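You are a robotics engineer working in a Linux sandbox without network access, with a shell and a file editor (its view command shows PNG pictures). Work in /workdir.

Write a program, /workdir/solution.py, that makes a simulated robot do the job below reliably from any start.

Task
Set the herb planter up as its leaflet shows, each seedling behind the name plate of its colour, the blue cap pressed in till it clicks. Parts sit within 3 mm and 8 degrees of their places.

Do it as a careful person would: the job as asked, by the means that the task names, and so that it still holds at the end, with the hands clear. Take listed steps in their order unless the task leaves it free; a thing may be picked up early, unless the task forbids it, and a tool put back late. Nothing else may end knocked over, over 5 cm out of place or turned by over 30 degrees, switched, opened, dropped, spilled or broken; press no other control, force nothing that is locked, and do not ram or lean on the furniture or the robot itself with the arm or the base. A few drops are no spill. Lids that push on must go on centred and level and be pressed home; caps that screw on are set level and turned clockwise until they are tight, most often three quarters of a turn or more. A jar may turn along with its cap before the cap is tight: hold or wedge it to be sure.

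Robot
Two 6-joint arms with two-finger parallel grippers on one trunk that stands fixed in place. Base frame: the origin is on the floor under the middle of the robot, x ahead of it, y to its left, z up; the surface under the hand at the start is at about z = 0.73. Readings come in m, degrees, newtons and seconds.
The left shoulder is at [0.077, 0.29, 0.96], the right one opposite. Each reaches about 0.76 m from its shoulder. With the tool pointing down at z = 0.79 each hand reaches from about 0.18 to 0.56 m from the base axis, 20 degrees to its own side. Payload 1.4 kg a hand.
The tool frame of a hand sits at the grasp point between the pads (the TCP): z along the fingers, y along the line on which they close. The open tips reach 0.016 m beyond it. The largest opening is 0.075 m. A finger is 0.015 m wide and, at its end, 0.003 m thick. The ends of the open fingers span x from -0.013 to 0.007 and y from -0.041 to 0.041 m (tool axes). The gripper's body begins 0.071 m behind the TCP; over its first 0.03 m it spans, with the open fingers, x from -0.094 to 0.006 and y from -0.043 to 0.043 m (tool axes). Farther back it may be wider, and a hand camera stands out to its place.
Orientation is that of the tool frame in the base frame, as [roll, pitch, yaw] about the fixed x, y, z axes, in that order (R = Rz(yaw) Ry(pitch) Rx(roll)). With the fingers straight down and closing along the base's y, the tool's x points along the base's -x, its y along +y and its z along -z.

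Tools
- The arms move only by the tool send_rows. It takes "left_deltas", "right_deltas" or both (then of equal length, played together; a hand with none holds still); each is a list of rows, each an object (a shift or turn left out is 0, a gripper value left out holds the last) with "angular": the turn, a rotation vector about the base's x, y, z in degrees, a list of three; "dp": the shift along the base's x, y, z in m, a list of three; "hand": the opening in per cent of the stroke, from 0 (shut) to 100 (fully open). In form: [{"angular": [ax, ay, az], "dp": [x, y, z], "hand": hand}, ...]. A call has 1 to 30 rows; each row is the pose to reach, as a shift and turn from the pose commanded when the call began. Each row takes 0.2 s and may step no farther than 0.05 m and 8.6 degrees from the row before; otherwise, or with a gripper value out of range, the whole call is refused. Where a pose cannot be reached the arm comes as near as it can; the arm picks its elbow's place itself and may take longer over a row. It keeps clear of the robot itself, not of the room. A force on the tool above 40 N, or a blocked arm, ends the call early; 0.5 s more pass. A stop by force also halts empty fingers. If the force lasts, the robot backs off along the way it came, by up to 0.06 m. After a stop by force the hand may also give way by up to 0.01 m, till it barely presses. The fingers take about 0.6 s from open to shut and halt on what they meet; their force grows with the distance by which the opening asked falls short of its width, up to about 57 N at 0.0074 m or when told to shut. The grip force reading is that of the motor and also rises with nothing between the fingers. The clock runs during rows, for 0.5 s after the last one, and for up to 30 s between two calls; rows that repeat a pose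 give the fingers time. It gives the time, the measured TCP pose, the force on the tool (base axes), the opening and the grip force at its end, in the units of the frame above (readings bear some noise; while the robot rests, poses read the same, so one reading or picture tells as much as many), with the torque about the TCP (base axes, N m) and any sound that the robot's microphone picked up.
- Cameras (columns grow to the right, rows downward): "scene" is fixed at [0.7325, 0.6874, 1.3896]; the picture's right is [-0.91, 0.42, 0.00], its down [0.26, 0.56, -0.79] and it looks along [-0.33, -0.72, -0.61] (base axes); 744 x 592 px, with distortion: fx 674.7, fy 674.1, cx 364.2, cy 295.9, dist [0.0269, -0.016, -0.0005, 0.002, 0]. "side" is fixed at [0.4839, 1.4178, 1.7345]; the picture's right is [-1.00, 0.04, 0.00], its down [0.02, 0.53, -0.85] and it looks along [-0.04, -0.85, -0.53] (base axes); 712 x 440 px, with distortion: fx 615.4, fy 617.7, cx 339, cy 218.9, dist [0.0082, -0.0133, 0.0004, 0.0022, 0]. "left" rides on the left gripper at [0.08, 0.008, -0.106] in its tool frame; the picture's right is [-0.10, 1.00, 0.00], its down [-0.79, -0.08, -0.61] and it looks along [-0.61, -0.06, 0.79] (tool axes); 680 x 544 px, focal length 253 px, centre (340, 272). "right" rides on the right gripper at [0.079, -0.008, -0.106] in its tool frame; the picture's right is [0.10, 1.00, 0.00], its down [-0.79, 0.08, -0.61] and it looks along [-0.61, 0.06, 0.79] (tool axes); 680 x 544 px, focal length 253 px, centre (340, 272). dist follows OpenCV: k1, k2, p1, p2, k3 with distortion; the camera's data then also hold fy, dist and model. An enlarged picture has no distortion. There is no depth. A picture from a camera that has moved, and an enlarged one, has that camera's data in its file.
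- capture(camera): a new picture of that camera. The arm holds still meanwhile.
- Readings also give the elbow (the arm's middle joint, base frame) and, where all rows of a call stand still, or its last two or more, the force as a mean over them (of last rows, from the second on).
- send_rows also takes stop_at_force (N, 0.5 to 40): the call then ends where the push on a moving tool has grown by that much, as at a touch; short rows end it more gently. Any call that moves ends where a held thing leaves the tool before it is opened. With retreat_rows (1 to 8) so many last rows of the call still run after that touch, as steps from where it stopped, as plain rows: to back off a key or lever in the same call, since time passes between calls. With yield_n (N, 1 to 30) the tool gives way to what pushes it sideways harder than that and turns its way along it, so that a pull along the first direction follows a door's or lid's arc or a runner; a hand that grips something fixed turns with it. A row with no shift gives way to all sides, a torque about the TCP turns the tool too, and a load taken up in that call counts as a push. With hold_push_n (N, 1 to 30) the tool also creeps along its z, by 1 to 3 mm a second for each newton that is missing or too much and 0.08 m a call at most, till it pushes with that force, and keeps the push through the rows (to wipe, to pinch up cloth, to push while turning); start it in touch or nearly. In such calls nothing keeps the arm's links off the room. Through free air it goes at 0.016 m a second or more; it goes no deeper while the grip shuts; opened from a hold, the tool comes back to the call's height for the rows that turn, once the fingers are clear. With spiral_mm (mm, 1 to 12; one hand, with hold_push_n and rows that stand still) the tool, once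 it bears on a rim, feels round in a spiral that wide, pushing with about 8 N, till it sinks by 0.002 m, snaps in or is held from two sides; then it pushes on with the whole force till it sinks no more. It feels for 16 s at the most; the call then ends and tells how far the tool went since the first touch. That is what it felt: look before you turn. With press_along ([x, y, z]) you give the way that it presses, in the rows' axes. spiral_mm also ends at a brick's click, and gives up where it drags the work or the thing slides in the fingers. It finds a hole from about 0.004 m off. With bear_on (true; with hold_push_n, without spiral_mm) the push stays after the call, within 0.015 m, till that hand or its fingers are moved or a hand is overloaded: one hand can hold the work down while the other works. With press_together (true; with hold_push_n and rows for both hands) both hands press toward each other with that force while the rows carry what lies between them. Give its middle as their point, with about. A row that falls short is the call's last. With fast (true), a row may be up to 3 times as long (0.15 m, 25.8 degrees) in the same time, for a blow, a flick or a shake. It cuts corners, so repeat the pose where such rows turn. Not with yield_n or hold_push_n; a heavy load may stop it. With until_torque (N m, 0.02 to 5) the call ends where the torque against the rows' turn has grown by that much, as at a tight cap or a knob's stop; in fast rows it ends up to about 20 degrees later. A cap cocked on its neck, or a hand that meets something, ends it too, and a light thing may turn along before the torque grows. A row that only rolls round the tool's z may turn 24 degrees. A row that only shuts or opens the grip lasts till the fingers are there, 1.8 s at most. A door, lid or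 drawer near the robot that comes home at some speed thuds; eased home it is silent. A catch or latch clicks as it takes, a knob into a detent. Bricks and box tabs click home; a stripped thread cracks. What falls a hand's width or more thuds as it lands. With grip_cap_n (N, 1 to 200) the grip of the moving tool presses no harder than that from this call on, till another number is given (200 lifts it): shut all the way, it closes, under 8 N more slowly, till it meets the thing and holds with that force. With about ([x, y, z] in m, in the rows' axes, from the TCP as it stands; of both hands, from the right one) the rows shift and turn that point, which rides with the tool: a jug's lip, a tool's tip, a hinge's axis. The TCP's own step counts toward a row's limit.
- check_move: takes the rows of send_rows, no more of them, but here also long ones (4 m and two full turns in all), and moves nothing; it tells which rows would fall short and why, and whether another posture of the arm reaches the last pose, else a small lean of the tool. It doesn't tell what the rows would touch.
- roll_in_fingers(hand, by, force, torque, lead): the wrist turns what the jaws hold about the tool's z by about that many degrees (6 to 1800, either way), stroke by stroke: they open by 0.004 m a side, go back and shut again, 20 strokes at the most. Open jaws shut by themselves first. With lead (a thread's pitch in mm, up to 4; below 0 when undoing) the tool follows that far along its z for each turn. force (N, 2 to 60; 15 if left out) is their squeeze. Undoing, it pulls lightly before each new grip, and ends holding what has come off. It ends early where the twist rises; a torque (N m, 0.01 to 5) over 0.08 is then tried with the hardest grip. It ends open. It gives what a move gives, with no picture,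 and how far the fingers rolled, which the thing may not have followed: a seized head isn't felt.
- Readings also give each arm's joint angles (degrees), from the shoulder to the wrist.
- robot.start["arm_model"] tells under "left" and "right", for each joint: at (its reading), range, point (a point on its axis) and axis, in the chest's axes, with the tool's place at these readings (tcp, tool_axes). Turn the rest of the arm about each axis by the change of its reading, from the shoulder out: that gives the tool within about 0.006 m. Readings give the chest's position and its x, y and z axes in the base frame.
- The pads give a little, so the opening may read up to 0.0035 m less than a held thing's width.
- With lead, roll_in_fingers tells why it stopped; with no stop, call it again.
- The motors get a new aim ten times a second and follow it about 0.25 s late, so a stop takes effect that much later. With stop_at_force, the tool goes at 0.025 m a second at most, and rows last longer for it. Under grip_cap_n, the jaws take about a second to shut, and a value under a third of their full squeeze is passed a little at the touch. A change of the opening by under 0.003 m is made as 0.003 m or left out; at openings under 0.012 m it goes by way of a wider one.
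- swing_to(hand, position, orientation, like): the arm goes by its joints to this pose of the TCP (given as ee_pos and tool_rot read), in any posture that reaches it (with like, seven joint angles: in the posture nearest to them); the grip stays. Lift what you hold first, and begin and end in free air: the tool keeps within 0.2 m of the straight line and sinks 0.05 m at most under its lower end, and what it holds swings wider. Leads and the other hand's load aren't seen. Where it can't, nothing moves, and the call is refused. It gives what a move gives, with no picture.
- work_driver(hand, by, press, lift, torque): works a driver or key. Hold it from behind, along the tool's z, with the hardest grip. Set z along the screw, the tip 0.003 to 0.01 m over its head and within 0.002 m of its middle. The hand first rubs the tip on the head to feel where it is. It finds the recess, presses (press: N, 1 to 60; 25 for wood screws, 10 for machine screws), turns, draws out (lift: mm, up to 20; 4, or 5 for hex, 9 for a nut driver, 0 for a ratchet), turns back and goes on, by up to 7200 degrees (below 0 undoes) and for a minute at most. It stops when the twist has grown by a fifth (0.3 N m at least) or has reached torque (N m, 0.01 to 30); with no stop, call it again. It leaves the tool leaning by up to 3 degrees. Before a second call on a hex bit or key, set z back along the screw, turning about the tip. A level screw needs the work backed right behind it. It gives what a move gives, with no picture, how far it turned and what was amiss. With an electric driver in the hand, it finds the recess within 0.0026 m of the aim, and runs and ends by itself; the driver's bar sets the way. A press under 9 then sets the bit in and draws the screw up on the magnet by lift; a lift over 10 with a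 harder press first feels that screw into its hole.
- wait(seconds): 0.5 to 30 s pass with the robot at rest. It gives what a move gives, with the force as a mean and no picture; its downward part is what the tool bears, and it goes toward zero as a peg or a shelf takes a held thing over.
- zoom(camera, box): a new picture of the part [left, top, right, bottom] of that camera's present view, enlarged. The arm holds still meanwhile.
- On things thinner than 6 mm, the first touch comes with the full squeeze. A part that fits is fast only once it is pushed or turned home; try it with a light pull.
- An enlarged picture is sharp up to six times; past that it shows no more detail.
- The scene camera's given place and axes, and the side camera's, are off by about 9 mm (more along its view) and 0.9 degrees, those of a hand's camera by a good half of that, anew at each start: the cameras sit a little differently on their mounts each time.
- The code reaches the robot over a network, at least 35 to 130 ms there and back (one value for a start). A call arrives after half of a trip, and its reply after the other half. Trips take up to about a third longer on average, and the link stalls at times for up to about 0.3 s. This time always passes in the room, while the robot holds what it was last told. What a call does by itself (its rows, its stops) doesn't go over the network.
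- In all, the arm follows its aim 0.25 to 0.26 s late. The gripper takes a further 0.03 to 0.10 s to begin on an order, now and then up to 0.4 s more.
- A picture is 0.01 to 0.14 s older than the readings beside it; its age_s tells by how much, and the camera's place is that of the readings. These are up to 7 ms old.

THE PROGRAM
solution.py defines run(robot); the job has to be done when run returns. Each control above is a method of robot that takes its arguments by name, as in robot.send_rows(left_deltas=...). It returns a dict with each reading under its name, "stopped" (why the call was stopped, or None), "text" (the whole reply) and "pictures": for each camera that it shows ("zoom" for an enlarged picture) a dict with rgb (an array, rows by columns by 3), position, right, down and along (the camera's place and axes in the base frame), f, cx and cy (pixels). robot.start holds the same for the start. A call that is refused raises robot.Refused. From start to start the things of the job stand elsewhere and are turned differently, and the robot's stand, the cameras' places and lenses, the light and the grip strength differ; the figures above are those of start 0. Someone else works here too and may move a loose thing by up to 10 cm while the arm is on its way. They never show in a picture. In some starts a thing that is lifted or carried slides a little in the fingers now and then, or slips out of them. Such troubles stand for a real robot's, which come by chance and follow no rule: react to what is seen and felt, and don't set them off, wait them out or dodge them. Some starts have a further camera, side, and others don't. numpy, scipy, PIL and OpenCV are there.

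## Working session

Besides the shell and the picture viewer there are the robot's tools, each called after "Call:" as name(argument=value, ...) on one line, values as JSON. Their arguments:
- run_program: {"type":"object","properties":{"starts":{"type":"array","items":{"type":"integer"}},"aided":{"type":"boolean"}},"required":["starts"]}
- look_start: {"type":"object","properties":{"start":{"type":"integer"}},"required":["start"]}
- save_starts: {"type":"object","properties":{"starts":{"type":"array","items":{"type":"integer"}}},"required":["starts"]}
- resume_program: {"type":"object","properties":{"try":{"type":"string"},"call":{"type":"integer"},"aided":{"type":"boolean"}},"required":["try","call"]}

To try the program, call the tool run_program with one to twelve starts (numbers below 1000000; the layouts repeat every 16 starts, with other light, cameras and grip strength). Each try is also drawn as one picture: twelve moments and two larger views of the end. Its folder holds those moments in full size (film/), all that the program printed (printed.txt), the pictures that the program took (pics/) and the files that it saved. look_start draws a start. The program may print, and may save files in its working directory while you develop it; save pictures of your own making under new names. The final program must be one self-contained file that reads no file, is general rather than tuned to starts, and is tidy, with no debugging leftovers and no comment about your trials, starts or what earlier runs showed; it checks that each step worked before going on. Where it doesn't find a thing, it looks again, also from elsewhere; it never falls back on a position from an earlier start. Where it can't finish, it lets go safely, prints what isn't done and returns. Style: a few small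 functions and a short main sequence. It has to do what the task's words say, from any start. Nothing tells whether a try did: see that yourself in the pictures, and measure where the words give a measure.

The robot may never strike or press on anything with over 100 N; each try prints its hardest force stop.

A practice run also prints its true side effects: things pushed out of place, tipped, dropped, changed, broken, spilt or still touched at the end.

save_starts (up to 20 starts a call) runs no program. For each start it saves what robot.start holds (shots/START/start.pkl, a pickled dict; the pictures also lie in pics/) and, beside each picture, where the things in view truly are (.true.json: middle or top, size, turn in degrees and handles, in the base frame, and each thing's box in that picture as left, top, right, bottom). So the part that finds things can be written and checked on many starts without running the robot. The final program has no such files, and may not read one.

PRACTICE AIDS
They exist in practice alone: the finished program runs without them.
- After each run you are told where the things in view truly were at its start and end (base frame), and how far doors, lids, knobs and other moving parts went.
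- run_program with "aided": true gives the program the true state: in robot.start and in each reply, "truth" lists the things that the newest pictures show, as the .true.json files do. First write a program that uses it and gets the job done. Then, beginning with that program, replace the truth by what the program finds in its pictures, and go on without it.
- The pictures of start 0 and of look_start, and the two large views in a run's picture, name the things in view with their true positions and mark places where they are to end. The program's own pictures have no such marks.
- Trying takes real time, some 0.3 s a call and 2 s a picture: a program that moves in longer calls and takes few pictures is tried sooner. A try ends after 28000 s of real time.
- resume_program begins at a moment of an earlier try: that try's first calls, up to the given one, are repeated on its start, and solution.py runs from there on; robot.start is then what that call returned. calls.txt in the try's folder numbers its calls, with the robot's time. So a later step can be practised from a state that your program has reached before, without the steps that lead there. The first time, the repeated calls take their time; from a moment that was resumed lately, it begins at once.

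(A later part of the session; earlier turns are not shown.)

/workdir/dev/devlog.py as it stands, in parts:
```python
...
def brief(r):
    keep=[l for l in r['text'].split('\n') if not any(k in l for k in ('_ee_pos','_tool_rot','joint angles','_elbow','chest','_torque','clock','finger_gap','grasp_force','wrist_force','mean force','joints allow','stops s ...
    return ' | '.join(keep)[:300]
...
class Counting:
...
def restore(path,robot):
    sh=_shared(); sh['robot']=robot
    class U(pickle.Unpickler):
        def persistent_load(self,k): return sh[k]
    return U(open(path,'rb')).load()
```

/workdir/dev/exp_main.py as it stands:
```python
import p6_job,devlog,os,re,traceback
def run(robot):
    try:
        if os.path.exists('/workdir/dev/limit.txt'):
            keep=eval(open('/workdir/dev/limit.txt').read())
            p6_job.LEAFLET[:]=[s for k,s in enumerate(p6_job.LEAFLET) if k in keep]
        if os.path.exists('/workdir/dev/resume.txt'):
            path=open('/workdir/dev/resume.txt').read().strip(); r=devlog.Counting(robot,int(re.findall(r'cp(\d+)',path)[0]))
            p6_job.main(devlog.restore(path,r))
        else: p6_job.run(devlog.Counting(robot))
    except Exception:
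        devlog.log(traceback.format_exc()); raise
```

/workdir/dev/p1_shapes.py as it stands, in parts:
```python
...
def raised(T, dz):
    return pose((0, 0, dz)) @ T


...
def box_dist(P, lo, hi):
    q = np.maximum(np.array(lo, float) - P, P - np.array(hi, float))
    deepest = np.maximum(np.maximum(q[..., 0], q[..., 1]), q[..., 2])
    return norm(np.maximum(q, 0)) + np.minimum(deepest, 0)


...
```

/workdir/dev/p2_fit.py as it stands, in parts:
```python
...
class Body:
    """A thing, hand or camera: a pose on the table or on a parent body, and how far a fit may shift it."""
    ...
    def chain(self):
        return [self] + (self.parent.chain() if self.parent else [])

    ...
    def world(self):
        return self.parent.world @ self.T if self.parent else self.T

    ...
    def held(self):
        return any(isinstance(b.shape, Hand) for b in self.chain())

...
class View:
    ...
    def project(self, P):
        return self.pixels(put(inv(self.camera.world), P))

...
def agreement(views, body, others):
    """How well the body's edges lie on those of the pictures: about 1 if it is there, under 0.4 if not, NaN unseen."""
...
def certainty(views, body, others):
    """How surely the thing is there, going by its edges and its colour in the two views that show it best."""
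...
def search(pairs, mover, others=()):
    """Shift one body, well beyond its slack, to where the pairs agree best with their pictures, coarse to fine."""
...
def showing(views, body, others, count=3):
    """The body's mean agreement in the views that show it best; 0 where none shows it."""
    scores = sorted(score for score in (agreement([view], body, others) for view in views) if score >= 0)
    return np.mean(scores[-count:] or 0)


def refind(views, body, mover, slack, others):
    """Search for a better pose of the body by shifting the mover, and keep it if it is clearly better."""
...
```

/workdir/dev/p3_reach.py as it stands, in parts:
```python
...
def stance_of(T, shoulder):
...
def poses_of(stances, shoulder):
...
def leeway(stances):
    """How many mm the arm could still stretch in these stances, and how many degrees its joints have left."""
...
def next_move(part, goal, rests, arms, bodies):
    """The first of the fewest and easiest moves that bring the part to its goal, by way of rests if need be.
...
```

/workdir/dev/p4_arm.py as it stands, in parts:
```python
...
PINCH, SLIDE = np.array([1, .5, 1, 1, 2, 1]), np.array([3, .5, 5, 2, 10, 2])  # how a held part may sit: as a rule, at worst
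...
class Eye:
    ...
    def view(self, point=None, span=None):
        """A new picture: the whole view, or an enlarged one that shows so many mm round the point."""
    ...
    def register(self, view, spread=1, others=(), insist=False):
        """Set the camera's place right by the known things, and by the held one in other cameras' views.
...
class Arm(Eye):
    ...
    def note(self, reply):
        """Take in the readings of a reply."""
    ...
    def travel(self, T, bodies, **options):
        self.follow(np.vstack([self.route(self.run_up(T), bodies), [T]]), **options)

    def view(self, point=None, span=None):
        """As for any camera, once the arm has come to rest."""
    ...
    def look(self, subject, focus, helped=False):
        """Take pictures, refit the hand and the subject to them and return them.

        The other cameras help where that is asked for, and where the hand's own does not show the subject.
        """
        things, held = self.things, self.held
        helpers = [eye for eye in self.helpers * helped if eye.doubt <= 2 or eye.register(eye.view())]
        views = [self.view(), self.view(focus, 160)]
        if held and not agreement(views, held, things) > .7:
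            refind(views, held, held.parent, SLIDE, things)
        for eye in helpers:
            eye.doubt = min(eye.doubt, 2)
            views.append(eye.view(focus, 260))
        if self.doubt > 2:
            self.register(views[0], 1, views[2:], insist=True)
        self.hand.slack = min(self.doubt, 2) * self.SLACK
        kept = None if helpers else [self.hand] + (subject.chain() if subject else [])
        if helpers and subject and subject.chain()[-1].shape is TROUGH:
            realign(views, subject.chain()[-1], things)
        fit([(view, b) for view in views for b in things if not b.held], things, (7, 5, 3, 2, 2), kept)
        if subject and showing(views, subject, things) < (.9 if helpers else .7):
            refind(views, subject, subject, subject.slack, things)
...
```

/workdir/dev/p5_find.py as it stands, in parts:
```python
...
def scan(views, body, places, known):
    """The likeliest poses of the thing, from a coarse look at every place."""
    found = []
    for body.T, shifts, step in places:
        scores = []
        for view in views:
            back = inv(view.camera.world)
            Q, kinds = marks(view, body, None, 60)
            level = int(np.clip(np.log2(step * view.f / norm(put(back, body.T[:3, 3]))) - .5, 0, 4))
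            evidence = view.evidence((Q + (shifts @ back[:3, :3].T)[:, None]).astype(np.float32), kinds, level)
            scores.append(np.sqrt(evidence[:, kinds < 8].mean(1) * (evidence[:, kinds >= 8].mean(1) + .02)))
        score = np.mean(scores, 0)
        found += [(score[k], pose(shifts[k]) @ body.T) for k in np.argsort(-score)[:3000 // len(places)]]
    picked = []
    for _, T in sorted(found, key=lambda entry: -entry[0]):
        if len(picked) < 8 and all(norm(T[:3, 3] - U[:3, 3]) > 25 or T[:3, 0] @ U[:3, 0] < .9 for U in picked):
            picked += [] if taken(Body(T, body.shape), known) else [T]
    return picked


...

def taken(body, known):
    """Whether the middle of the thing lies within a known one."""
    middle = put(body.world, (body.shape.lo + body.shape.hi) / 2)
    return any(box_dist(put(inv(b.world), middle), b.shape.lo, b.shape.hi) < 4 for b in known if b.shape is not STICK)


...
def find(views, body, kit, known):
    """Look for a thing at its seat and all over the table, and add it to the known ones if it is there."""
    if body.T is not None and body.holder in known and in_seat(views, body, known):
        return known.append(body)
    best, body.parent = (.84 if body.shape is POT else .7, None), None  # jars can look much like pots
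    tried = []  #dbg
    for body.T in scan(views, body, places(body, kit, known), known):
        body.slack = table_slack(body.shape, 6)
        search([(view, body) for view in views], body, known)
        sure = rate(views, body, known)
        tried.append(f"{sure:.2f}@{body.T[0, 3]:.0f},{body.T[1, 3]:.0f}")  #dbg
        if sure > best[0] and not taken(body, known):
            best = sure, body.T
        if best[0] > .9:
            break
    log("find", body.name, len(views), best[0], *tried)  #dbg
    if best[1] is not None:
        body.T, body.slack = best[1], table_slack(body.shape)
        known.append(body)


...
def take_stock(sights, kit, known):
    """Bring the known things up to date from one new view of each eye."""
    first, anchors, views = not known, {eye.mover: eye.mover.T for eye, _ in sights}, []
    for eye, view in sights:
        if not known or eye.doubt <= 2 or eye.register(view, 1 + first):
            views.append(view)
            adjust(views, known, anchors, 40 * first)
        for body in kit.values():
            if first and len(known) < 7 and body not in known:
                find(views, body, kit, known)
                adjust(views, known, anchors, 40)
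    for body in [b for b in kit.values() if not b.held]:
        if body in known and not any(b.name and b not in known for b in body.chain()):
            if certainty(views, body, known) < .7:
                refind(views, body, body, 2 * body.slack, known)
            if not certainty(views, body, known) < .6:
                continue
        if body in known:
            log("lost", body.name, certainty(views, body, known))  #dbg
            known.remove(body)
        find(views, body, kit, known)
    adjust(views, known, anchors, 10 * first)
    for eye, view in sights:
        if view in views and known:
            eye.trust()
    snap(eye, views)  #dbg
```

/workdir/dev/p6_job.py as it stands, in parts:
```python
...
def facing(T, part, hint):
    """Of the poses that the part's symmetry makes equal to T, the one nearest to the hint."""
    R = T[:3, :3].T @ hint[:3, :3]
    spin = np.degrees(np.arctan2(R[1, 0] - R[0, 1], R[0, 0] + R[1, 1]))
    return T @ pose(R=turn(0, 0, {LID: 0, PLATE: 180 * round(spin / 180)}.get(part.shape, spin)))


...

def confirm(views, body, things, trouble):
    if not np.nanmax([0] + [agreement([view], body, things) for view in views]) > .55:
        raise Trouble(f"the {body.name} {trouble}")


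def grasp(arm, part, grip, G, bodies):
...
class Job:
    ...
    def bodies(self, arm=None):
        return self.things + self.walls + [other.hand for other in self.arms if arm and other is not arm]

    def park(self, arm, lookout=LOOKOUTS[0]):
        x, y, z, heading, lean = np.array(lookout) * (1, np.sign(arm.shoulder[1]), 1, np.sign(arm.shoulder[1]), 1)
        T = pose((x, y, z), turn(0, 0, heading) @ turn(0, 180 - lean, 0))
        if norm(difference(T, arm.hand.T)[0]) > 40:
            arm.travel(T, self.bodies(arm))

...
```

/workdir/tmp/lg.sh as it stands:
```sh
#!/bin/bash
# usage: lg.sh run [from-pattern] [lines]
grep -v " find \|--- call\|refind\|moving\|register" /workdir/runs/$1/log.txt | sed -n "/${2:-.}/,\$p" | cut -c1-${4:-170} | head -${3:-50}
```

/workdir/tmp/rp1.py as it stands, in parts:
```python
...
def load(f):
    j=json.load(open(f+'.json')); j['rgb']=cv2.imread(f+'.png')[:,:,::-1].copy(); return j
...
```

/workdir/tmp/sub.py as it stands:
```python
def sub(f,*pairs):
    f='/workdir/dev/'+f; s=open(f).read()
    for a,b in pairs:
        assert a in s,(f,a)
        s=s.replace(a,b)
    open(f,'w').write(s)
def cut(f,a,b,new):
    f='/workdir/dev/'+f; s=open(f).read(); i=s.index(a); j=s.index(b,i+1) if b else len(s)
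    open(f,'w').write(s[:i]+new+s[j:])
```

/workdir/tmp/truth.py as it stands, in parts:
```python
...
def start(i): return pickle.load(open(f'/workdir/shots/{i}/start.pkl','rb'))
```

```bash
cd /workdir; cat > tmp/e1.py <<'E'
from sub import *
sub('/workdir/dev/p6_job.py',
('''def confirm(views, body, things, trouble):
    if not np.nanmax([0] + [agreement([view], body, things) for view in views]) > .55:
''','''def confirm(views, body, things, trouble):
    """The body has to show in a view; the lid in most, as its row of holes also fits partly where it is not."""
    count, least = (4, .75) if body.shape is LID else (1, .55)
    if showing(views, body, things, count) < least:
'''))
sub('/workdir/dev/p5_find.py',
('''            if certainty(views, body, known) < .7:
                refind(views, body, body, 2 * body.slack, known)
            if not certainty(views, body, known) < .6:
''','''            least = .8 if body.shape in (TROUGH, LID) else .6  # long things also fit partly where they are not
            if certainty(views, body, known) < least + .1:
                refind(views, body, body, 2 * body.slack, known)
            if not certainty(views, body, known) < least:
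'''),
('''            picked += [] if taken(Body(T, body.shape), known) else [T]
''','''            picked += [] if taken(body, T, known) else [T]
'''),
('''def taken(body, known):
    """Whether the middle of the thing lies within a known one."""
    middle = put(body.world, (body.shape.lo + body.shape.hi) / 2)
    return any(box_dist(put(inv(b.world), middle), b.shape.lo, b.shape.hi) < 4 for b in known if b.shape is not STICK)
''','''def taken(body, T, known):
    """Whether the middle of the thing, at the pose T, would lie within another one."""
    middle = put(T, (body.shape.lo + body.shape.hi) / 2)
    return any(box_dist(put(inv(b.world), middle), b.shape.lo, b.shape.hi) < 4
               for b in known if b.shape is not STICK and body not in b.chain())
'''),
('not taken(body, known):','not taken(body, body.T, known):'))
sub('/workdir/dev/p4_arm.py',
('''            refind(views, held, held.parent, SLIDE, things)
        if subject and not helped and showing(views, subject, things) < .55:
''','''            refind(views, held, held.parent, SLIDE, things)
        if held and helpers and showing(views[2:], held, things, 2) < .5:
            self.register(views[0], 2, views[2:])
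        if subject and not helped and showing(views, subject, things) < (.75 if subject.shape is LID else .55):
'''))
E
cd tmp; python3 e1.py; cd ..; grep -v " find \|refind\|moving\|register" runs/033_start165/log.txt | grep -n "pick\|--- call\|final\|rest" | cut -c1-170 | awk 'NR<75' | grep -A1 "final\|rest" | grep -v "^--" | cut -c1-150
```

```text
2:[1 41s] chives plate right final width 4 depth 10 [ 30.8 411.9 -22.7 180.6   9.8  70.6] [ 26.3 518.5 -20.7 180.3   9.7  68.8]
3:[2 54s] pick 2 1.05 [-2.7 13.5 41.5 -0.9 -0.3  0.9] [ 1.4 -6.6  0.2 -3.2  0.4  3.8]
21:[11 156s] thyme plate right final width 4 depth 10 [ 25.6 426.3 -16.9 174.3  22.8  63.9] [ 22.9 527.2 -14.9 174.2  22.7  63.6]
22:[12 163s] pick 2 1.01 [ 3.3  9.2 54.4  0.4  0.5 -0.2] [ 1.3 -7.1  1.2 -2.7  0.5  3.9]
45:[24 292s] basil plate right final width 4 depth 10 [  9.  500.1 -22.3 183.1  -0.4  49.1] [ 28.7 509.2 -20.3 183.1  -0.4  71.1]
46:[25 297s] pick 2 1.00 [ 0.1 -1.4 49.2  0.1  0.2 -0.7] [  0.6 -13.1   0.2  -3.5   0.3   3.2]
59:[30 354s] lid left final width 22 depth 7 [ -8.2 505.5 -31.3 163.6   9.1  37. ] [-35.2 485.8  23.5 174.1 -19.8 -78.8]
60:[31 362s] pick 2 1.06 [-1.6  0.4 44.4 -0.1 -0.2 -0.7] [ 1.5  4.3 -4.3  2.5  1.9  0.2]
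69:[35 411s] cap right final width 27 depth 6 [ -0.2 506.4 -46.2 148.    6.9   7.4] [ 18.9 539.1  17.6 147.6   0.4  -1.3]
70:[36 418s] pick 2 0.97 [-1.9  6.3 46.7 -0.5  0.   1. ] [ -0.1 -13.6   4.8  -3.7  -0.2   2.1]
80:[41 470s] dipstick right final width 16 depth 7 [  3.3 402.2  -5.3 137.2   2.3   0. ] [ 21.2 551.4   7.5 147.7  30.3  33.1]
81:[42 475s] pick 2 0.99 [-2.8 -1.5 54.2 -0.1  0.7 -0.1] [  0.5 -11.5   7.3  -3.1   0.4   2.4]
98:[50 558s] cup 1 left final width 51.40 depth 9 [-29.6 298.2 -10.9 153.   -3.7  -4.2] [-32.7 487.7  24.8 154.    5.1  14.9]
99:[51 565s] pick 2 0.86 [-1.3 13.4 43.  -0.   0.3 -1.5] [ 2.7 -0.2 -2.3  2.5  2.8  1.6]
109:[57 629s] cup 2 left final width 51.40 depth 9 [-50.6 325.2 -14.1 141.1  -2.6  -1.4] [-34.3 523.7  21.  142.1   6.8  12. ]
110:[58 634s] pick 2 0.89 [-3.5  7.  52.4 -0.3  0.4 -0.8] [ 2.5 -3.4 -4.5  2.6  3.1  1.2]
119:[63 705s] cup 3 left final width 51.40 depth 9 [ -6.7 328.5 -27.2 131.3   2.3   4.2] [-36.7 557.    7.8 131.2  -2.    0.1]
120:[64 710s] pick 2 0.88 [ 4.   7.3 52.2 -0.4  0.3 -0.4] [ 2.4  7.4 -2.6  2.7  3.6  0.9]
131:[71 785s] thyme seedling right final width 32 depth 9 [  5.9 546.7 -20.6 148.1  -3.7  -7.2] [ 22.8 524.5  18.4 148.1  -0.8  -3.3]
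132:[72 794s] pick 2 0.98 [-2.5  7.  42.5  0.1  0.5 -0.1] [  0.3 -13.5   1.2  -3.8   0.2   2.7]
142:[78 853s] basil seedling right final width 32 depth 9 [  7.9 567.3 -31.6 137.4  -3.3  -5.2] [ 34.4 457.7   7.9 137.6  -1.6  -3.3]
143:[79 858s] pick 2 0.97 [-3.4 -7.2 52.6 -0.   0.3 -0.2] [  0.3 -16.2   2.4  -3.6   0.4   2.5]
153:[85 909s] chives seedling right final width 26 depth 6 [  8.6 611.2 -71.9 106.5 -26.9  -8.8] [ 26.6 398.8 -32.6 105.2  -3.5  -3.1]
154:[86 916s] pick 2 1.03 [-24.  -15.4  43.   -0.8   0.5   1.8] [ -0.  -24.6   5.   -2.6  -1.7   1.2]
160:[90 941s] chives seedling right final width 26 depth 6 [ 10.2 616.2 -75.  107.2 -25.6  -8. ] [ 28.3 405.7 -34.4 106.4  -2.   -2.6]
161:[91 952s] pick 5 1.06 [-32.3   4.1  37.5   0.    1.5   0.8] [  0.4 -31.    3.9  -2.6   0.4   2.1]
167:[95 980s] chives seedling right final width 26 depth 6 [ 10.1 616.4 -75.8 107.2 -25.7  -7.9] [ 28.3 406.3 -35.  106.6  -2.   -2.7]
168:[96 988s] pick 2 0.96 [-27.1   5.6  35.5  -0.1   1.7   0.5] [  0.5 -23.6   4.1  -3.    0.3   1.9]
172:[98 1004s] chives seedling right final width 26 depth 6 [ 10.2 616.1 -75.6 107.2 -25.7  -8. ] [ 28.4 406.1 -34.9 106.6  -2.   -2.6]
173:[99 1011s] pick 2 1.01 [-27.3   7.4  35.4  -0.6   1.7  -0.2] [  0.7 -23.7   5.5  -2.9   1.5   2.1]Traceback (most recent call last):
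  File "/workdir/tmp/e1.py", line 2, in <module>
    sub('/workdir/dev/p6_job.py',
    ~~~^^^^^^^^^^^^^^^^^^^^^^^^^^
    ('''def confirm(views, body, things, trouble):
    ^^^^^^^^^^^^^^^^^^^^^^^^^^^^^^^^^^^^^^^^^^^^^^
    ...<4 lines>...
        if showing(views, body, things, count) < least:
        ^^^^^^^^^^^^^^^^^^^^^^^^^^^^^^^^^^^^^^^^^^^^^^^
    '''))
    ^^^^^
  File "/workdir/tmp/sub.py", line 2, in sub
    f='/workdir/dev/'+f; s=open(f).read()
                           ~~~~^^^
FileNotFoundError: [Errno 2] No such file or directory: '/workdir/dev//workdir/dev/p6_job.py'
```

```bash
cd /workdir; tmp/lg.sh 033_start165 "\] chives seedling " 14 170; python3 - <<'E'
import pickle,glob,numpy as np
f=sorted(glob.glob('/workdir/shots/*/start.pkl'))[0]
s=pickle.load(open(f,'rb'))
m=s['arm_model']['right']
for k,v in m.items():
    if isinstance(v,list) and v and isinstance(v[0],dict):
        for j in v: print(j)
    else: print(k,v)
E
```

```text
[85 909s] chives seedling right final width 26 depth 6 [  8.6 611.2 -71.9 106.5 -26.9  -8.8] [ 26.6 398.8 -32.6 105.2  -3.5  -3.1]
[86 916s] pick 2 1.03 [-24.  -15.4  43.   -0.8   0.5   1.8] [ -0.  -24.6   5.   -2.6  -1.7   1.2]
[87 919s] pick 2 0.71 [-21.2  -1.7   7.8   0.3  -0.6  -0.3] [  0.  -23.3   4.7  -3.   -1.6   1.4]
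[88 924s] pick 2 0.69 [-24.8  -5.    3.4   0.3  -0.8  -0.1] [  0.  -24.3   3.6  -3.3  -1.4   1.6]
[89 927s] pick 2 0.71 [-27.3  -5.6  -3.1  -0.1   0.4  -0.2] [  0.1 -24.6   3.7  -3.4  -1.2   1.7]
[89 927s] TROUBLE the fingers missed the chives seedling
[90 941s] chives seedling right final width 26 depth 6 [ 10.2 616.2 -75.  107.2 -25.6  -8. ] [ 28.3 405.7 -34.4 106.4  -2.   -2.6]
[91 952s] pick 5 1.06 [-32.3   4.1  37.5   0.    1.5   0.8] [  0.4 -31.    3.9  -2.6   0.4   2.1]
[92 960s] pick 5 1.03 [-31.6  -5.8   6.6   0.   -0.9  -0.4] [  0.5 -32.1   2.5  -3.3   0.6   2.3]
[93 964s] pick 2 0.70 [-29.4  -4.5  -2.8   0.2   0.3  -0.1] [  0.5 -31.8   2.9  -3.3   0.6   2.2]
[94 968s] pick 2 0.69 [-26.8  -3.6   2.3  -0.1  -0.4  -0. ] [  0.5 -31.7   2.4  -3.5   0.6   2.2]
[94 968s] TROUBLE the fingers missed the chives seedling
[95 980s] chives seedling right final width 26 depth 6 [ 10.1 616.4 -75.8 107.2 -25.7  -7.9] [ 28.3 406.3 -35.  106.6  -2.   -2.7]
[96 988s] pick 2 0.96 [-27.1   5.6  35.5  -0.1   1.7   0.5] [  0.5 -23.6   4.1  -3.    0.3   1.9]
at [43.67, 16.04, 0.0, 86.93, 76.51, 90.12, 43.1]
range [[-148.0, 173.0], [-88.0, 118.0], [0.0, 0.0], [2.0, 175.0], [-88.0, 88.0], [2.0, 178.0], [-118.0, 118.0]]
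point [[0.06, -0.3, -0.0409], [0.0744, -0.2862, 0.0], [0.0744, -0.2862, 0.0], [0.1272, -0.2358, 0.2537], [0.3096, -0.0616, 0.2572], [0.3387, -0.0339, 0.1836], [0.3104, -0.061, 0.1479]]
axis [[0.0, 0.0, 1.0], [-0.6905, 0.7233, 0.0], [0.0, 0.0, 0.0], [-0.6905, 0.7233, 0.0], [-0.6905, 0.7233, 0.0], [-0.7233, -0.6905, -0.0092], [0.0081, 0.0048, -1.0]]
slides [False, False, False, False, False, False, False]
tcp [0.2675, -0.0608, 0.0166]
tool_axes [[-0.9999, -0.01, -0.0082], [-0.01, 0.9999, 0.0047], [0.0081, 0.0048, -1.0]]
```

```bash
cd /workdir; sed -i 's#/workdir/dev/##' tmp/e1.py; cd tmp; python3 e1.py; cd ..; ls shots | tr '\n' ' '; ls runs/033_start165 | grep -v "^o[0-9]" | head -40; grep " find " runs/033_start165/log.txt | head -16 | cut -c1-110; grep " find " runs/033_start149/log.txt | head -16 | grep chives| cut -c1-110
```

```text
0 1 10 11 12 13 14 15 2 3 4 5 6 7 8 9 calls.txt
cp1020.pkl
cp18.pkl
cp200.pkl
cp247.pkl
cp292.pkl
cp339.pkl
cp409.pkl
cp468.pkl
cp516.pkl
cp579.pkl
cp635.pkl
cp684.pkl
cp717.pkl
cp753.pkl
cp771.pkl
cp799.pkl
cp822.pkl
cp849.pkl
cp878.pkl
cp897.pkl
cp924.pkl
cp943.pkl
cp96.pkl
cp972.pkl
cp999.pkl
film
film.png
log.txt
pics
printed.txt
solution.py
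[0 28s] find trough 1 1.37 1.37@542,-62
[0 31s] find lid 1 1.08 1.08@460,132
[0 32s] find rack 1 0.96 0.96@435,-146
[0 33s] find cap 1 0.99 0.99@608,-326
[0 33s] find dipstick 1 0.99 0.68@181,143 0.53@172,176 0.52@168,198 0.99@532,-277
[0 33s] find dipstick block 1 1.02 1.02@533,-277
[0 33s] find cup 1 1 1.03 1.03@342,130
[0 36s] find cup 2 4 1.06 1.06@319,3
[0 37s] find cup 3 4 1.03 1.03@481,248
[0 38s] find basil seedling 4 0.95 0.95@702,-194
[0 38s] find chives seedling 4 1.07 1.07@786,-99
[0 39s] find thyme seedling 4 1.03 1.03@656,-234
[0 39s] find basil plate 4 1.04 1.04@508,-189
[0 39s] find chives plate 4 0.98 0.98@396,-89
[0 40s] find thyme plate 4 1.06 1.06@452,-138
[0 45s] find chives seedling 4 1.07 1.07@787,-100
[0 47s] find chives plate 4 1.03 1.03@397,-92
```

```bash
cd /workdir; python3 - <<'E'
import json,glob
for f in sorted(glob.glob('shots/5/pics/*scene*.true.json')):
    d=json.load(open(f))
    for t in (d if isinstance(d,list) else d.get('things',d)):
        print({k:v for k,v in t.items() if k!='box'})
E
```

```text
{'name': 'planter lid', 'centre': [0.488, 0.14, 0.738], 'size': [0.27, 0.058, 0.016], 'yaw': -136.0, 'tilt': 0, 'foot_top_z': [0.73, 0.746]}
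{'name': 'growing cup', 'centre': [0.32, -0.002, 0.752], 'size': [0.051, 0.051, 0.044], 'yaw': -160.0, 'tilt': 0, 'foot_top_z': [0.73, 0.774]}
{'name': 'basil seedling', 'centre': [0.702, -0.198, 0.772], 'size': [0.032, 0.032, 0.085], 'yaw': -37.0, 'tilt': 0, 'foot_top_z': [0.73, 0.815]}
{'name': 'basil name plate', 'centre': [0.509, -0.192, 0.754], 'size': [0.044, 0.004, 0.036], 'yaw': -41.0, 'tilt': 0, 'foot_top_z': [0.736, 0.772]}
{'name': 'growing cup', 'centre': [0.48, 0.243, 0.752], 'size': [0.051, 0.051, 0.044], 'yaw': -37.0, 'tilt': 0, 'foot_top_z': [0.73, 0.774]}
{'name': 'chives seedling', 'centre': [0.786, -0.102, 0.772], 'size': [0.032, 0.032, 0.085], 'yaw': -20.0, 'tilt': 0, 'foot_top_z': [0.73, 0.815]}
{'name': 'chives name plate', 'centre': [0.396, -0.093, 0.754], 'size': [0.044, 0.004, 0.036], 'yaw': -41.0, 'tilt': 0, 'foot_top_z': [0.736, 0.772]}
{'name': 'growing cup', 'centre': [0.359, 0.132, 0.752], 'size': [0.051, 0.051, 0.044], 'yaw': 147.0, 'tilt': 0, 'foot_top_z': [0.73, 0.774]}
{'name': 'thyme seedling', 'centre': [0.656, -0.238, 0.772], 'size': [0.032, 0.032, 0.085], 'yaw': -130.0, 'tilt': 0, 'foot_top_z': [0.73, 0.815]}
{'name': 'thyme name plate', 'centre': [0.453, -0.143, 0.754], 'size': [0.044, 0.004, 0.036], 'yaw': -41.0, 'tilt': 0, 'foot_top_z': [0.736, 0.772]}
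{'name': 'dipstick', 'centre': [0.546, -0.275, 0.77], 'size': [0.016, 0.016, 0.068], 'yaw': -62.0, 'tilt': 0, 'foot_top_z': [0.736, 0.804]}
{'name': 'filler cap', 'centre': [0.622, -0.324, 0.74], 'size': [0.027, 0.027, 0.02], 'yaw': -32.0, 'tilt': 0, 'foot_top_z': [0.73, 0.75]}
{'name': 'plum jar', 'centre': [0.223, 0.159, 0.753], 'size': [0.048, 0.048, 0.046], 'yaw': -63.0, 'tilt': 0, 'foot_top_z': [0.73, 0.776]}
{'name': 'lemon jar', 'centre': [0.283, 0.219, 0.753], 'size': [0.048, 0.048, 0.046], 'yaw': -45.0, 'tilt': 0, 'foot_top_z': [0.73, 0.776]}
{'name': 'fig jar', 'centre': [0.343, 0.279, 0.753], 'size': [0.048, 0.048, 0.046], 'yaw': -27.0, 'tilt': 0, 'foot_top_z': [0.73, 0.776]}
{'name': 'cherry jar', 'centre': [0.163, 0.219, 0.753], 'size': [0.048, 0.048, 0.046], 'yaw': -72.0, 'tilt': 0, 'foot_top_z': [0.73, 0.776]}
```

```bash
cd /workdir; grep -- "--- call" runs/033_start165/log.txt | tail -16 | head -6; cat dev/dbg.py; cat > dev/exp.py <<'E'
import p6_job,devlog,os,re,traceback
from p6_job import *
def joints(r): return np.array(r['right_joint angles'])
def run(robot):
  try:
    r=devlog.Counting(robot,684)
    job=devlog.restore('/workdir/runs/033_start165/cp684.pkl',r)
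    part=job.kit['chives seedling']
    goal=facing(part.home,part,part.world)
    arm,grip,G,stop,G_end=next_move(part,goal,[],job.arms,job.bodies())
    job.park(job.arms[0])
    T=raised(part.world@G,45)
    arm.travel(T,job.bodies(arm),opening=grip.opening)
    arm.look(part,(part.world@G)[:3,3])
    def report(tag):
        rep=r.wait(seconds=.5); arm.note(rep)
        log(tag,'joints',joints(rep),'elbow',1000*np.array(rep['right_elbow']),'read',arm.read[:3,3],'true',arm.hand.T[:3,3],'off',arm.offset,'stretch',leeway(stance_of(arm.read,arm.shoulder))[0])
        for eye in job.eyes[:-2]:
            v=eye.view(); im=v.rgb[:,:,::-1].copy()
            for P,c in ((1000*np.array(rep['right_elbow']),(0,0,255)),(arm.read[:3,3],(0,0,255)),(arm.hand.T[:3,3],(0,255,0)),(put(arm.read,-WRIST_TO_TCP),(0,0,255)),(put(arm.hand.T,-WRIST_TO_TCP),(0,255,0)),(np.array([80,-297,960.]),(255,0,0))):
                cv2.circle(im,tuple(int(x) for x in v.project(P)),3,c,-1)
            cv2.imwrite(f'x_{tag}_{eye.name}.png',im)
    report('a')
    # beyond the nominal reach
    for k,extra in enumerate((2,4,8,16,30)):
        s=stance_of(arm.read,arm.shoulder); s[1]+=extra
        P=poses_of(np.array([s]),arm.shoulder)[0]
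        rows=[{'dp':list((P[:3,3]-arm.read[:3,3])/1000*f)} for f in (.25,.5,.75,1,1)]
        log('check',r.check_move(right_deltas=rows)['text'][:300].replace('\n',' | '))
        rep=r.send_rows(right_deltas=rows); arm.note(rep); arm.still=False
        log(extra,devlog.brief(rep))
        arm.doubt=3
        arm.look(part,(part.world@G)[:3,3]); report(f'b{k}')
  except Exception:
    devlog.log(traceback.format_exc()); raise
E
```

```text
[71 785s] --- call 579 thyme seedling
[78 853s] --- call 635 basil seedling
[85 909s] --- call 684 chives seedling
[90 940s] --- call 717 chives seedling
[95 979s] --- call 753 chives seedling
[98 1003s] --- call 771 chives seedling
from p2_fit import *
import p2_fit
def draw(view,bodies,scale=1,gain=.65,others=None):
    im=(255*(view.rgb[:,:,::-1]/255.)**gain).astype(np.uint8); im=cv2.resize(im,None,fx=scale,fy=scale,interpolation=cv2.INTER_CUBIC)
    for b in bodies:
        P,Q,uv,n=edge_samples(view,b); k=in_sight(view,b,P,bodies if others is None else others)
        if not k.any(): continue
        off,w=find_edges(view,uv[k],n[k],2)
        for u,o,c in zip(uv[k],off,w):
            cv2.circle(im,tuple(np.int32(((u+.5)*scale-.5)*8)),8,(0,255,0) if abs(o)<1.2 and c>.2 else (0,0,255),-1,cv2.LINE_AA,3)
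    return im
def tool(r,h): return pose(np.array(r[h+'_ee_pos'])*1000,Rotation.from_euler('xyz',r[h+'_tool_rot'],degrees=True).as_matrix())
def true_bodies(T):
    out=[]
    for t in T:
        n=t['name']; s=TROUGH if 'trough' in n else LID if 'lid' in n else CUP if 'cup' in n else POT if 'seedl' in n else PLATE if 'name pl' in n else CAP if 'cap' in n else STICK if n=='dipstick' else None
        if s is None: continue
        W=pose((t['centre'][0]*1000,t['centre'][1]*1000,t['foot_top_z'][0]*1000),turn(0,0,t['yaw']))
        if s is TROUGH: W=W@pose((0,14,0))
        c={'bas':'purple','chi':'green','thy':'yellow','fil':'blue','dip':'red','gro':'black'}.get(n[:3],'wood' if s is LID else 'cream' if s is TROUGH else None)
        out.append(Body(W,s,name=n,colour=c))
        if n=='thyme name plate': out.append(Body(raised(W,-6),RACK,name='rack',colour='wood'))
    return out
```

Call:
resume_program(try="033_start165", call=684)

```text
start 165: the program ran to its end; ended at 758 s after 49 calls; force stops 0; side effects: none; picture: runs/035_start165/film.png
truly, at the start (base frame, m): planter lid middle [0.488, 0.14, 0.738], turned -136.0 degrees; growing cup middle [0.32, -0.002, 0.752], turned -160.0 degrees; basil seedling middle [0.702, -0.198, 0.772], turned -37.0 degrees; basil name plate middle [0.509, -0.192, 0.754], turned -41.0 degrees; growing cup middle [0.48, 0.243, 0.752], turned -37.0 degrees; chives seedling middle [0.786, -0.102, 0.772], turned -20.0 degrees; chives name plate middle [0.396, -0.093, 0.754], turned -41.0 degrees; growing cup middle [0.359, 0.132, 0.752], turned 147.0 degrees; thyme seedling middle [0.656, -0.238, 0.772], turned -130.0 degrees; thyme name plate middle [0.453, -0.143, 0.754], turned -41.0 degrees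; dipstick middle [0.546, -0.275, 0.77], turned -62.0 degrees; filler cap middle [0.622, -0.324, 0.74], turned -32.0 degrees; plum jar middle [0.223, 0.159, 0.753], turned -63.0 degrees; label rack middle [0.453, -0.143, 0.738], turned -41.0 degrees; lemon jar middle [0.283, 0.219, 0.753], turned -45.0 degrees; dipstick block middle [0.546, -0.275, 0.744], turned -62.0 degrees
truly, at the end (base frame, m): planter lid middle [0.567, -0.056, 0.793], turned -45.0 degrees; growing cup middle [0.547, -0.038, 0.787], turned -160.0 degrees; basil seedling middle [0.501, 0.009, 0.811], turned -13.0 degrees; growing cup middle [0.593, -0.083, 0.787], turned -60.0 degrees; chives seedling middle [0.786, -0.102, 0.772], turned -20.0 degrees; growing cup middle [0.5, 0.009, 0.787], turned 122.0 degrees; thyme name plate middle [0.553, -0.12, 0.756], turned -45.0 degrees; dipstick middle [0.649, -0.139, 0.783], turned -89.0 degrees; filler cap middle [0.627, -0.117, 0.804], turned -1.0 degrees; planter trough middle [0.556, -0.066, 0.761], turned -45.0 degrees; address label middle [0.403, 0.389, 0.805], turned -45.0 degrees; dipstick block middle [0.55, -0.274, 0.744], turned -62.0 degrees; fig jar middle [0.343, 0.279, 0.753], turned -27.0 degrees; wooden tray middle [0.87, -0.361, 0.747], turned -45.0 degrees; lime jar middle [0.283, 0.339, 0.753], turned -36.0 degrees; label feeder middle [0.421, 0.407, 0.767], turned -45.0 degrees
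```

```bash
cd /workdir; cut -c1-330 runs/035_start165/log.txt | grep -v "moving\|refind"; ls runs/035_start165 | grep x_
```

```text
[1 459s] a joints [ 8.6 85.   0.  24.9 -2.7 63.4 -8.7] elbow [ 339.9 -258.1  983. ] read [ 778.1 -122.   847.7] true [ 753.6 -119.2  860. ] off [  0.6 -28.1   5.3  -3.1   1.2   2.1] stretch 2.47
[1 461s] check every row is in reach
[1 462s] 2 
[2 464s] b0 joints [ 8.6 86.4  0.  22.5 -1.3 63.4 -8.7] elbow [ 339.9 -257.   977. ] read [ 778.2 -121.7  844.6] true [ 749.7 -119.8  856.2] off [  0.6 -32.1   4.8  -3.1   1.    2.1] stretch 1.50
[2 466s] check right hand would fall short: row 5 (row 5: the arm is stretched; short by 0.004 m and 0.0 degrees; no clear posture reaches the last pose from here; it does with the tool turned by [9.0, -21.0, -20.0] degrees about the base axes)
[2 466s] 4 right hand out of reach, approached as far as the arm can: row 3 (row 3: the arm is stretched; short by 0.003 m and 0.0 degrees)
[3 469s] b1 joints [ 8.7 88.1  0.  18.9  0.4 63.5 -8.7] elbow [ 341.  -256.9  969.1] read [ 779.3 -121.   845.6] true [ 749.6 -119.6  856.9] off [  0.5 -32.2   5.6  -2.5   0.5   1.6] stretch 0.58
[3 471s] check right hand would fall short: row 2, 3, 4, 5 (row 2: the arm is stretched; short by 0.004 m and 0.0 degrees; no clear posture reaches the last pose from here; it does with the tool turned by [9.0, -21.0, -20.0] degrees about the base axes)
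[3 471s] 8 right hand out of reach, approached as far as the arm can: row 3 (row 3: the arm is stretched; short by 0.004 m and 0.0 degrees)
[3 473s] register right False [40. 59. 68.] [-2.2 -3.1 -7.8  0.6  0.   0.5]
[3 473s] register right False [33. 44. 68.] [-2.5 -2.4 -5.3  2.3  0.1  0.8]
[3 473s] register right False [44. 47. 91.] [-1.6 -2.3  2.1  1.1 -1.  -0. ]
[4 474s] b2 joints [ 8.6 88.4  0.  17.3  0.1 63.5 -8.7] elbow [ 341.1 -256.9  967. ] read [ 782.9 -121.2  855.8] true [ 758.  -119.4  868.4] off [  0.7 -29.7   4.3  -3.7   1.7   2.4] stretch 0.38
[4 476s] check right hand would fall short: row 1, 2, 3, 4, 5 (row 1: the arm is stretched; short by 0.004 m and 0.0 degrees; no clear posture reaches the last pose from here)
[4 476s] 16 right hand out of reach, approached as far as the arm can: row 1 (row 1: the arm is stretched; short by 0.004 m and 0.0 degrees)
[5 478s] b3 joints [ 8.6 88.4  0.  17.3  0.1 63.5 -8.7] elbow [ 341.1 -256.9  967. ] read [ 782.9 -121.2  855.7] true [ 757.8 -120.   868.2] off [  0.6 -29.9   4.6  -3.5   1.7   2.3] stretch 0.38
[5 480s] check right hand would fall short: row 1, 2, 3, 4, 5 (row 1: the arm is stretched; short by 0.007 m and 0.0 degrees; no clear posture reaches the last pose from here)
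[5 481s] 30 right hand out of reach, approached as far as the arm can: row 1 (row 1: the arm is stretched; short by 0.008 m and 0.0 degrees)
[6 483s] b4 joints [ 8.6 88.4  0.  17.2  0.1 63.5 -8.7] elbow [ 341.1 -256.9  967. ] read [ 782.9 -121.3  855.6] true [ 757.5 -120.1  868.2] off [  0.7 -30.3   5.3  -3.3   2.1   2.3] stretch 0.39
x_a_scene.png
x_a_side.png
x_b0_scene.png
x_b0_side.png
x_b1_scene.png
x_b1_side.png
x_b2_scene.png
x_b2_side.png
x_b3_scene.png
x_b3_side.png
x_b4_scene.png
x_b4_side.png
```

```bash
cd /workdir/runs/035_start165; python3 -c "
import cv2,numpy as np
a=cv2.imread('x_b3_scene.png'); b=cv2.imread('x_b3_side.png')
b=cv2.resize(b,None,fx=a.shape[0]/b.shape[0],fy=a.shape[0]/b.shape[0])
cv2.imwrite('m.png',(255*(np.hstack([a,b])/255.)**.7).astype(np.uint8))"
```

```text
(no output)
```

View /workdir/runs/035_start165/m.png

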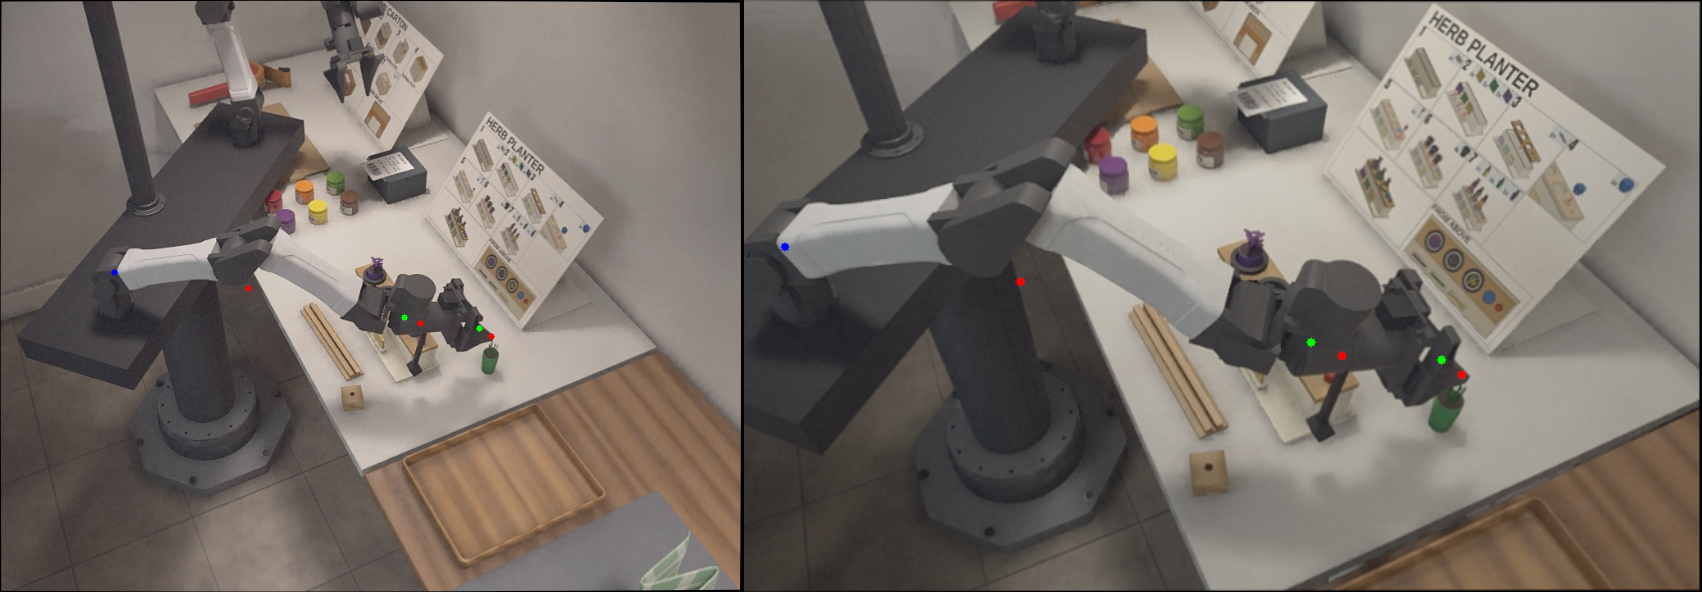

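```bash
cd /workdir
cat > tmp/offs.py <<'E'
import re,glob,collections,numpy as np,sys
R=collections.defaultdict(list)
for f in sorted(glob.glob('/workdir/runs/0*/log.txt')):
    run=f.split('/')[-2]
    if int(run[:3])<22: continue
    st=int(run[9:]); side=None
    for l in open(f):
        m=re.search(r' (left|right) (final|rest) width .*?\[(.*?)\]',l)
        if m: side=m.group(1); S=np.array(m.group(3).split(),float); n=0
        m=re.search(r'pick \d+ [\d.]+ \[.*?\] \[(.*?)\]',l)
        if m and side and n==0:
            n=1
            if 380<S[1]<540: R[st%16,st,side].append(np.array(m.group(1).split(),float))
np.set_printoptions(precision=1,suppress=True)
for k in sorted(R,key=lambda k:(k[0],k[2],k[1])): print(k,len(R[k]),np.median(R[k],0))
E
python3 tmp/offs.py
```

```text
(0, 112, 'left') 5 [ 0.9  2.8 -2.5  1.   1.8  3.1]
(0, 144, 'left') 4 [ 0.7  2.4 -2.5  1.   1.9  3.2]
(0, 112, 'right') 3 [-0.5  2.3 -5.6  1.6  0.5 -1.8]
(0, 144, 'right') 3 [-0.5  1.  -6.7  1.9  0.6 -1.2]
(1, 113, 'left') 6 [ 0.9  7.1 -9.   3.2 -1.9  3.5]
(1, 129, 'left') 3 [ 0.7  6.4 -9.1  3.1 -1.9  3.2]
(2, 130, 'left') 3 [ 0.3  0.7 -2.8  1.4 -0.3  5.9]
(2, 130, 'right') 3 [ 2.1  3.2 -2.3 -0.7  3.5 -0.4]
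(3, 115, 'left') 5 [ 0.8 -5.1 -2.7 -1.   2.   0.9]
(3, 131, 'left') 2 [ 0.4 -7.  -2.7 -0.8  1.9  0.3]
(3, 147, 'left') 14 [ 0.8 -2.  -2.7 -0.9  2.   0.6]
(3, 147, 'right') 6 [ 1.  -1.6  1.  -1.1  2.2 -0.6]
(5, 149, 'left') 3 [ 1.7  2.1 -4.   2.2  2.1  0.2]
(5, 165, 'left') 1 [ 1.5  4.3 -4.3  2.5  1.9  0.2]
(5, 149, 'right') 8 [ 0.7 -7.8  0.3 -3.2  0.2  3. ]
(5, 165, 'right') 5 [  0.6 -11.5   1.2  -3.2   0.4   3.2]
(6, 118, 'left') 2 [-0.2 -1.8 -1.7 -1.4 -1.7  1.1]
(6, 134, 'left') 3 [-0.7  2.4 -2.4 -1.2 -1.9  0.5]
(6, 118, 'right') 2 [ 1.1  1.4 -1.1 -1.9  1.8  2.8]
(6, 134, 'right') 5 [ 0.8 -0.4 -1.1 -1.9  1.7  2.3]
(8, 152, 'left') 1 [-0.6 -9.8  4.1 -2.5 -0.8  0.7]
(8, 152, 'right') 8 [ 0.8 -6.9 -0.6 -2.7 -0.1 -2.7]
(9, 121, 'left') 3 [-1.5 -1.5 -2.6 -1.7 -3.5 -0.2]
(10, 138, 'left') 5 [ 0.6  0.4 -3.2  0.3  1.8  1.9]
(10, 138, 'right') 2 [-0.8 -0.8 -1.4  0.  -1.7  0.5]
(13, 141, 'left') 4 [ 1.5  5.2 -5.8  3.8 -0.7 -4.9]
(13, 157, 'left') 3 [ 1.5  3.2 -5.4  3.6 -0.9 -5.4]
(13, 141, 'right') 3 [ 0.  -0.3 -4.3  0.2 -0.9 -4.2]
(13, 157, 'right') 3 [ 0.4 -0.8 -4.   0.2 -0.9 -4. ]
(14, 126, 'left') 5 [ 0.6  0.2 -6.   1.   0.8 -0.2]
(15, 143, 'left') 15 [-0.4 -2.3 -2.1 -0.5 -1.   0. ]
(15, 143, 'right') 12 [ 0.3  2.2 -4.6  1.2  1.2  0. ]
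```

```bash
cd /workdir; cp dev/exp_main.py dev/exp.py; cd dev; python3 -c "import p6_job"
```

```text
(no output)
```

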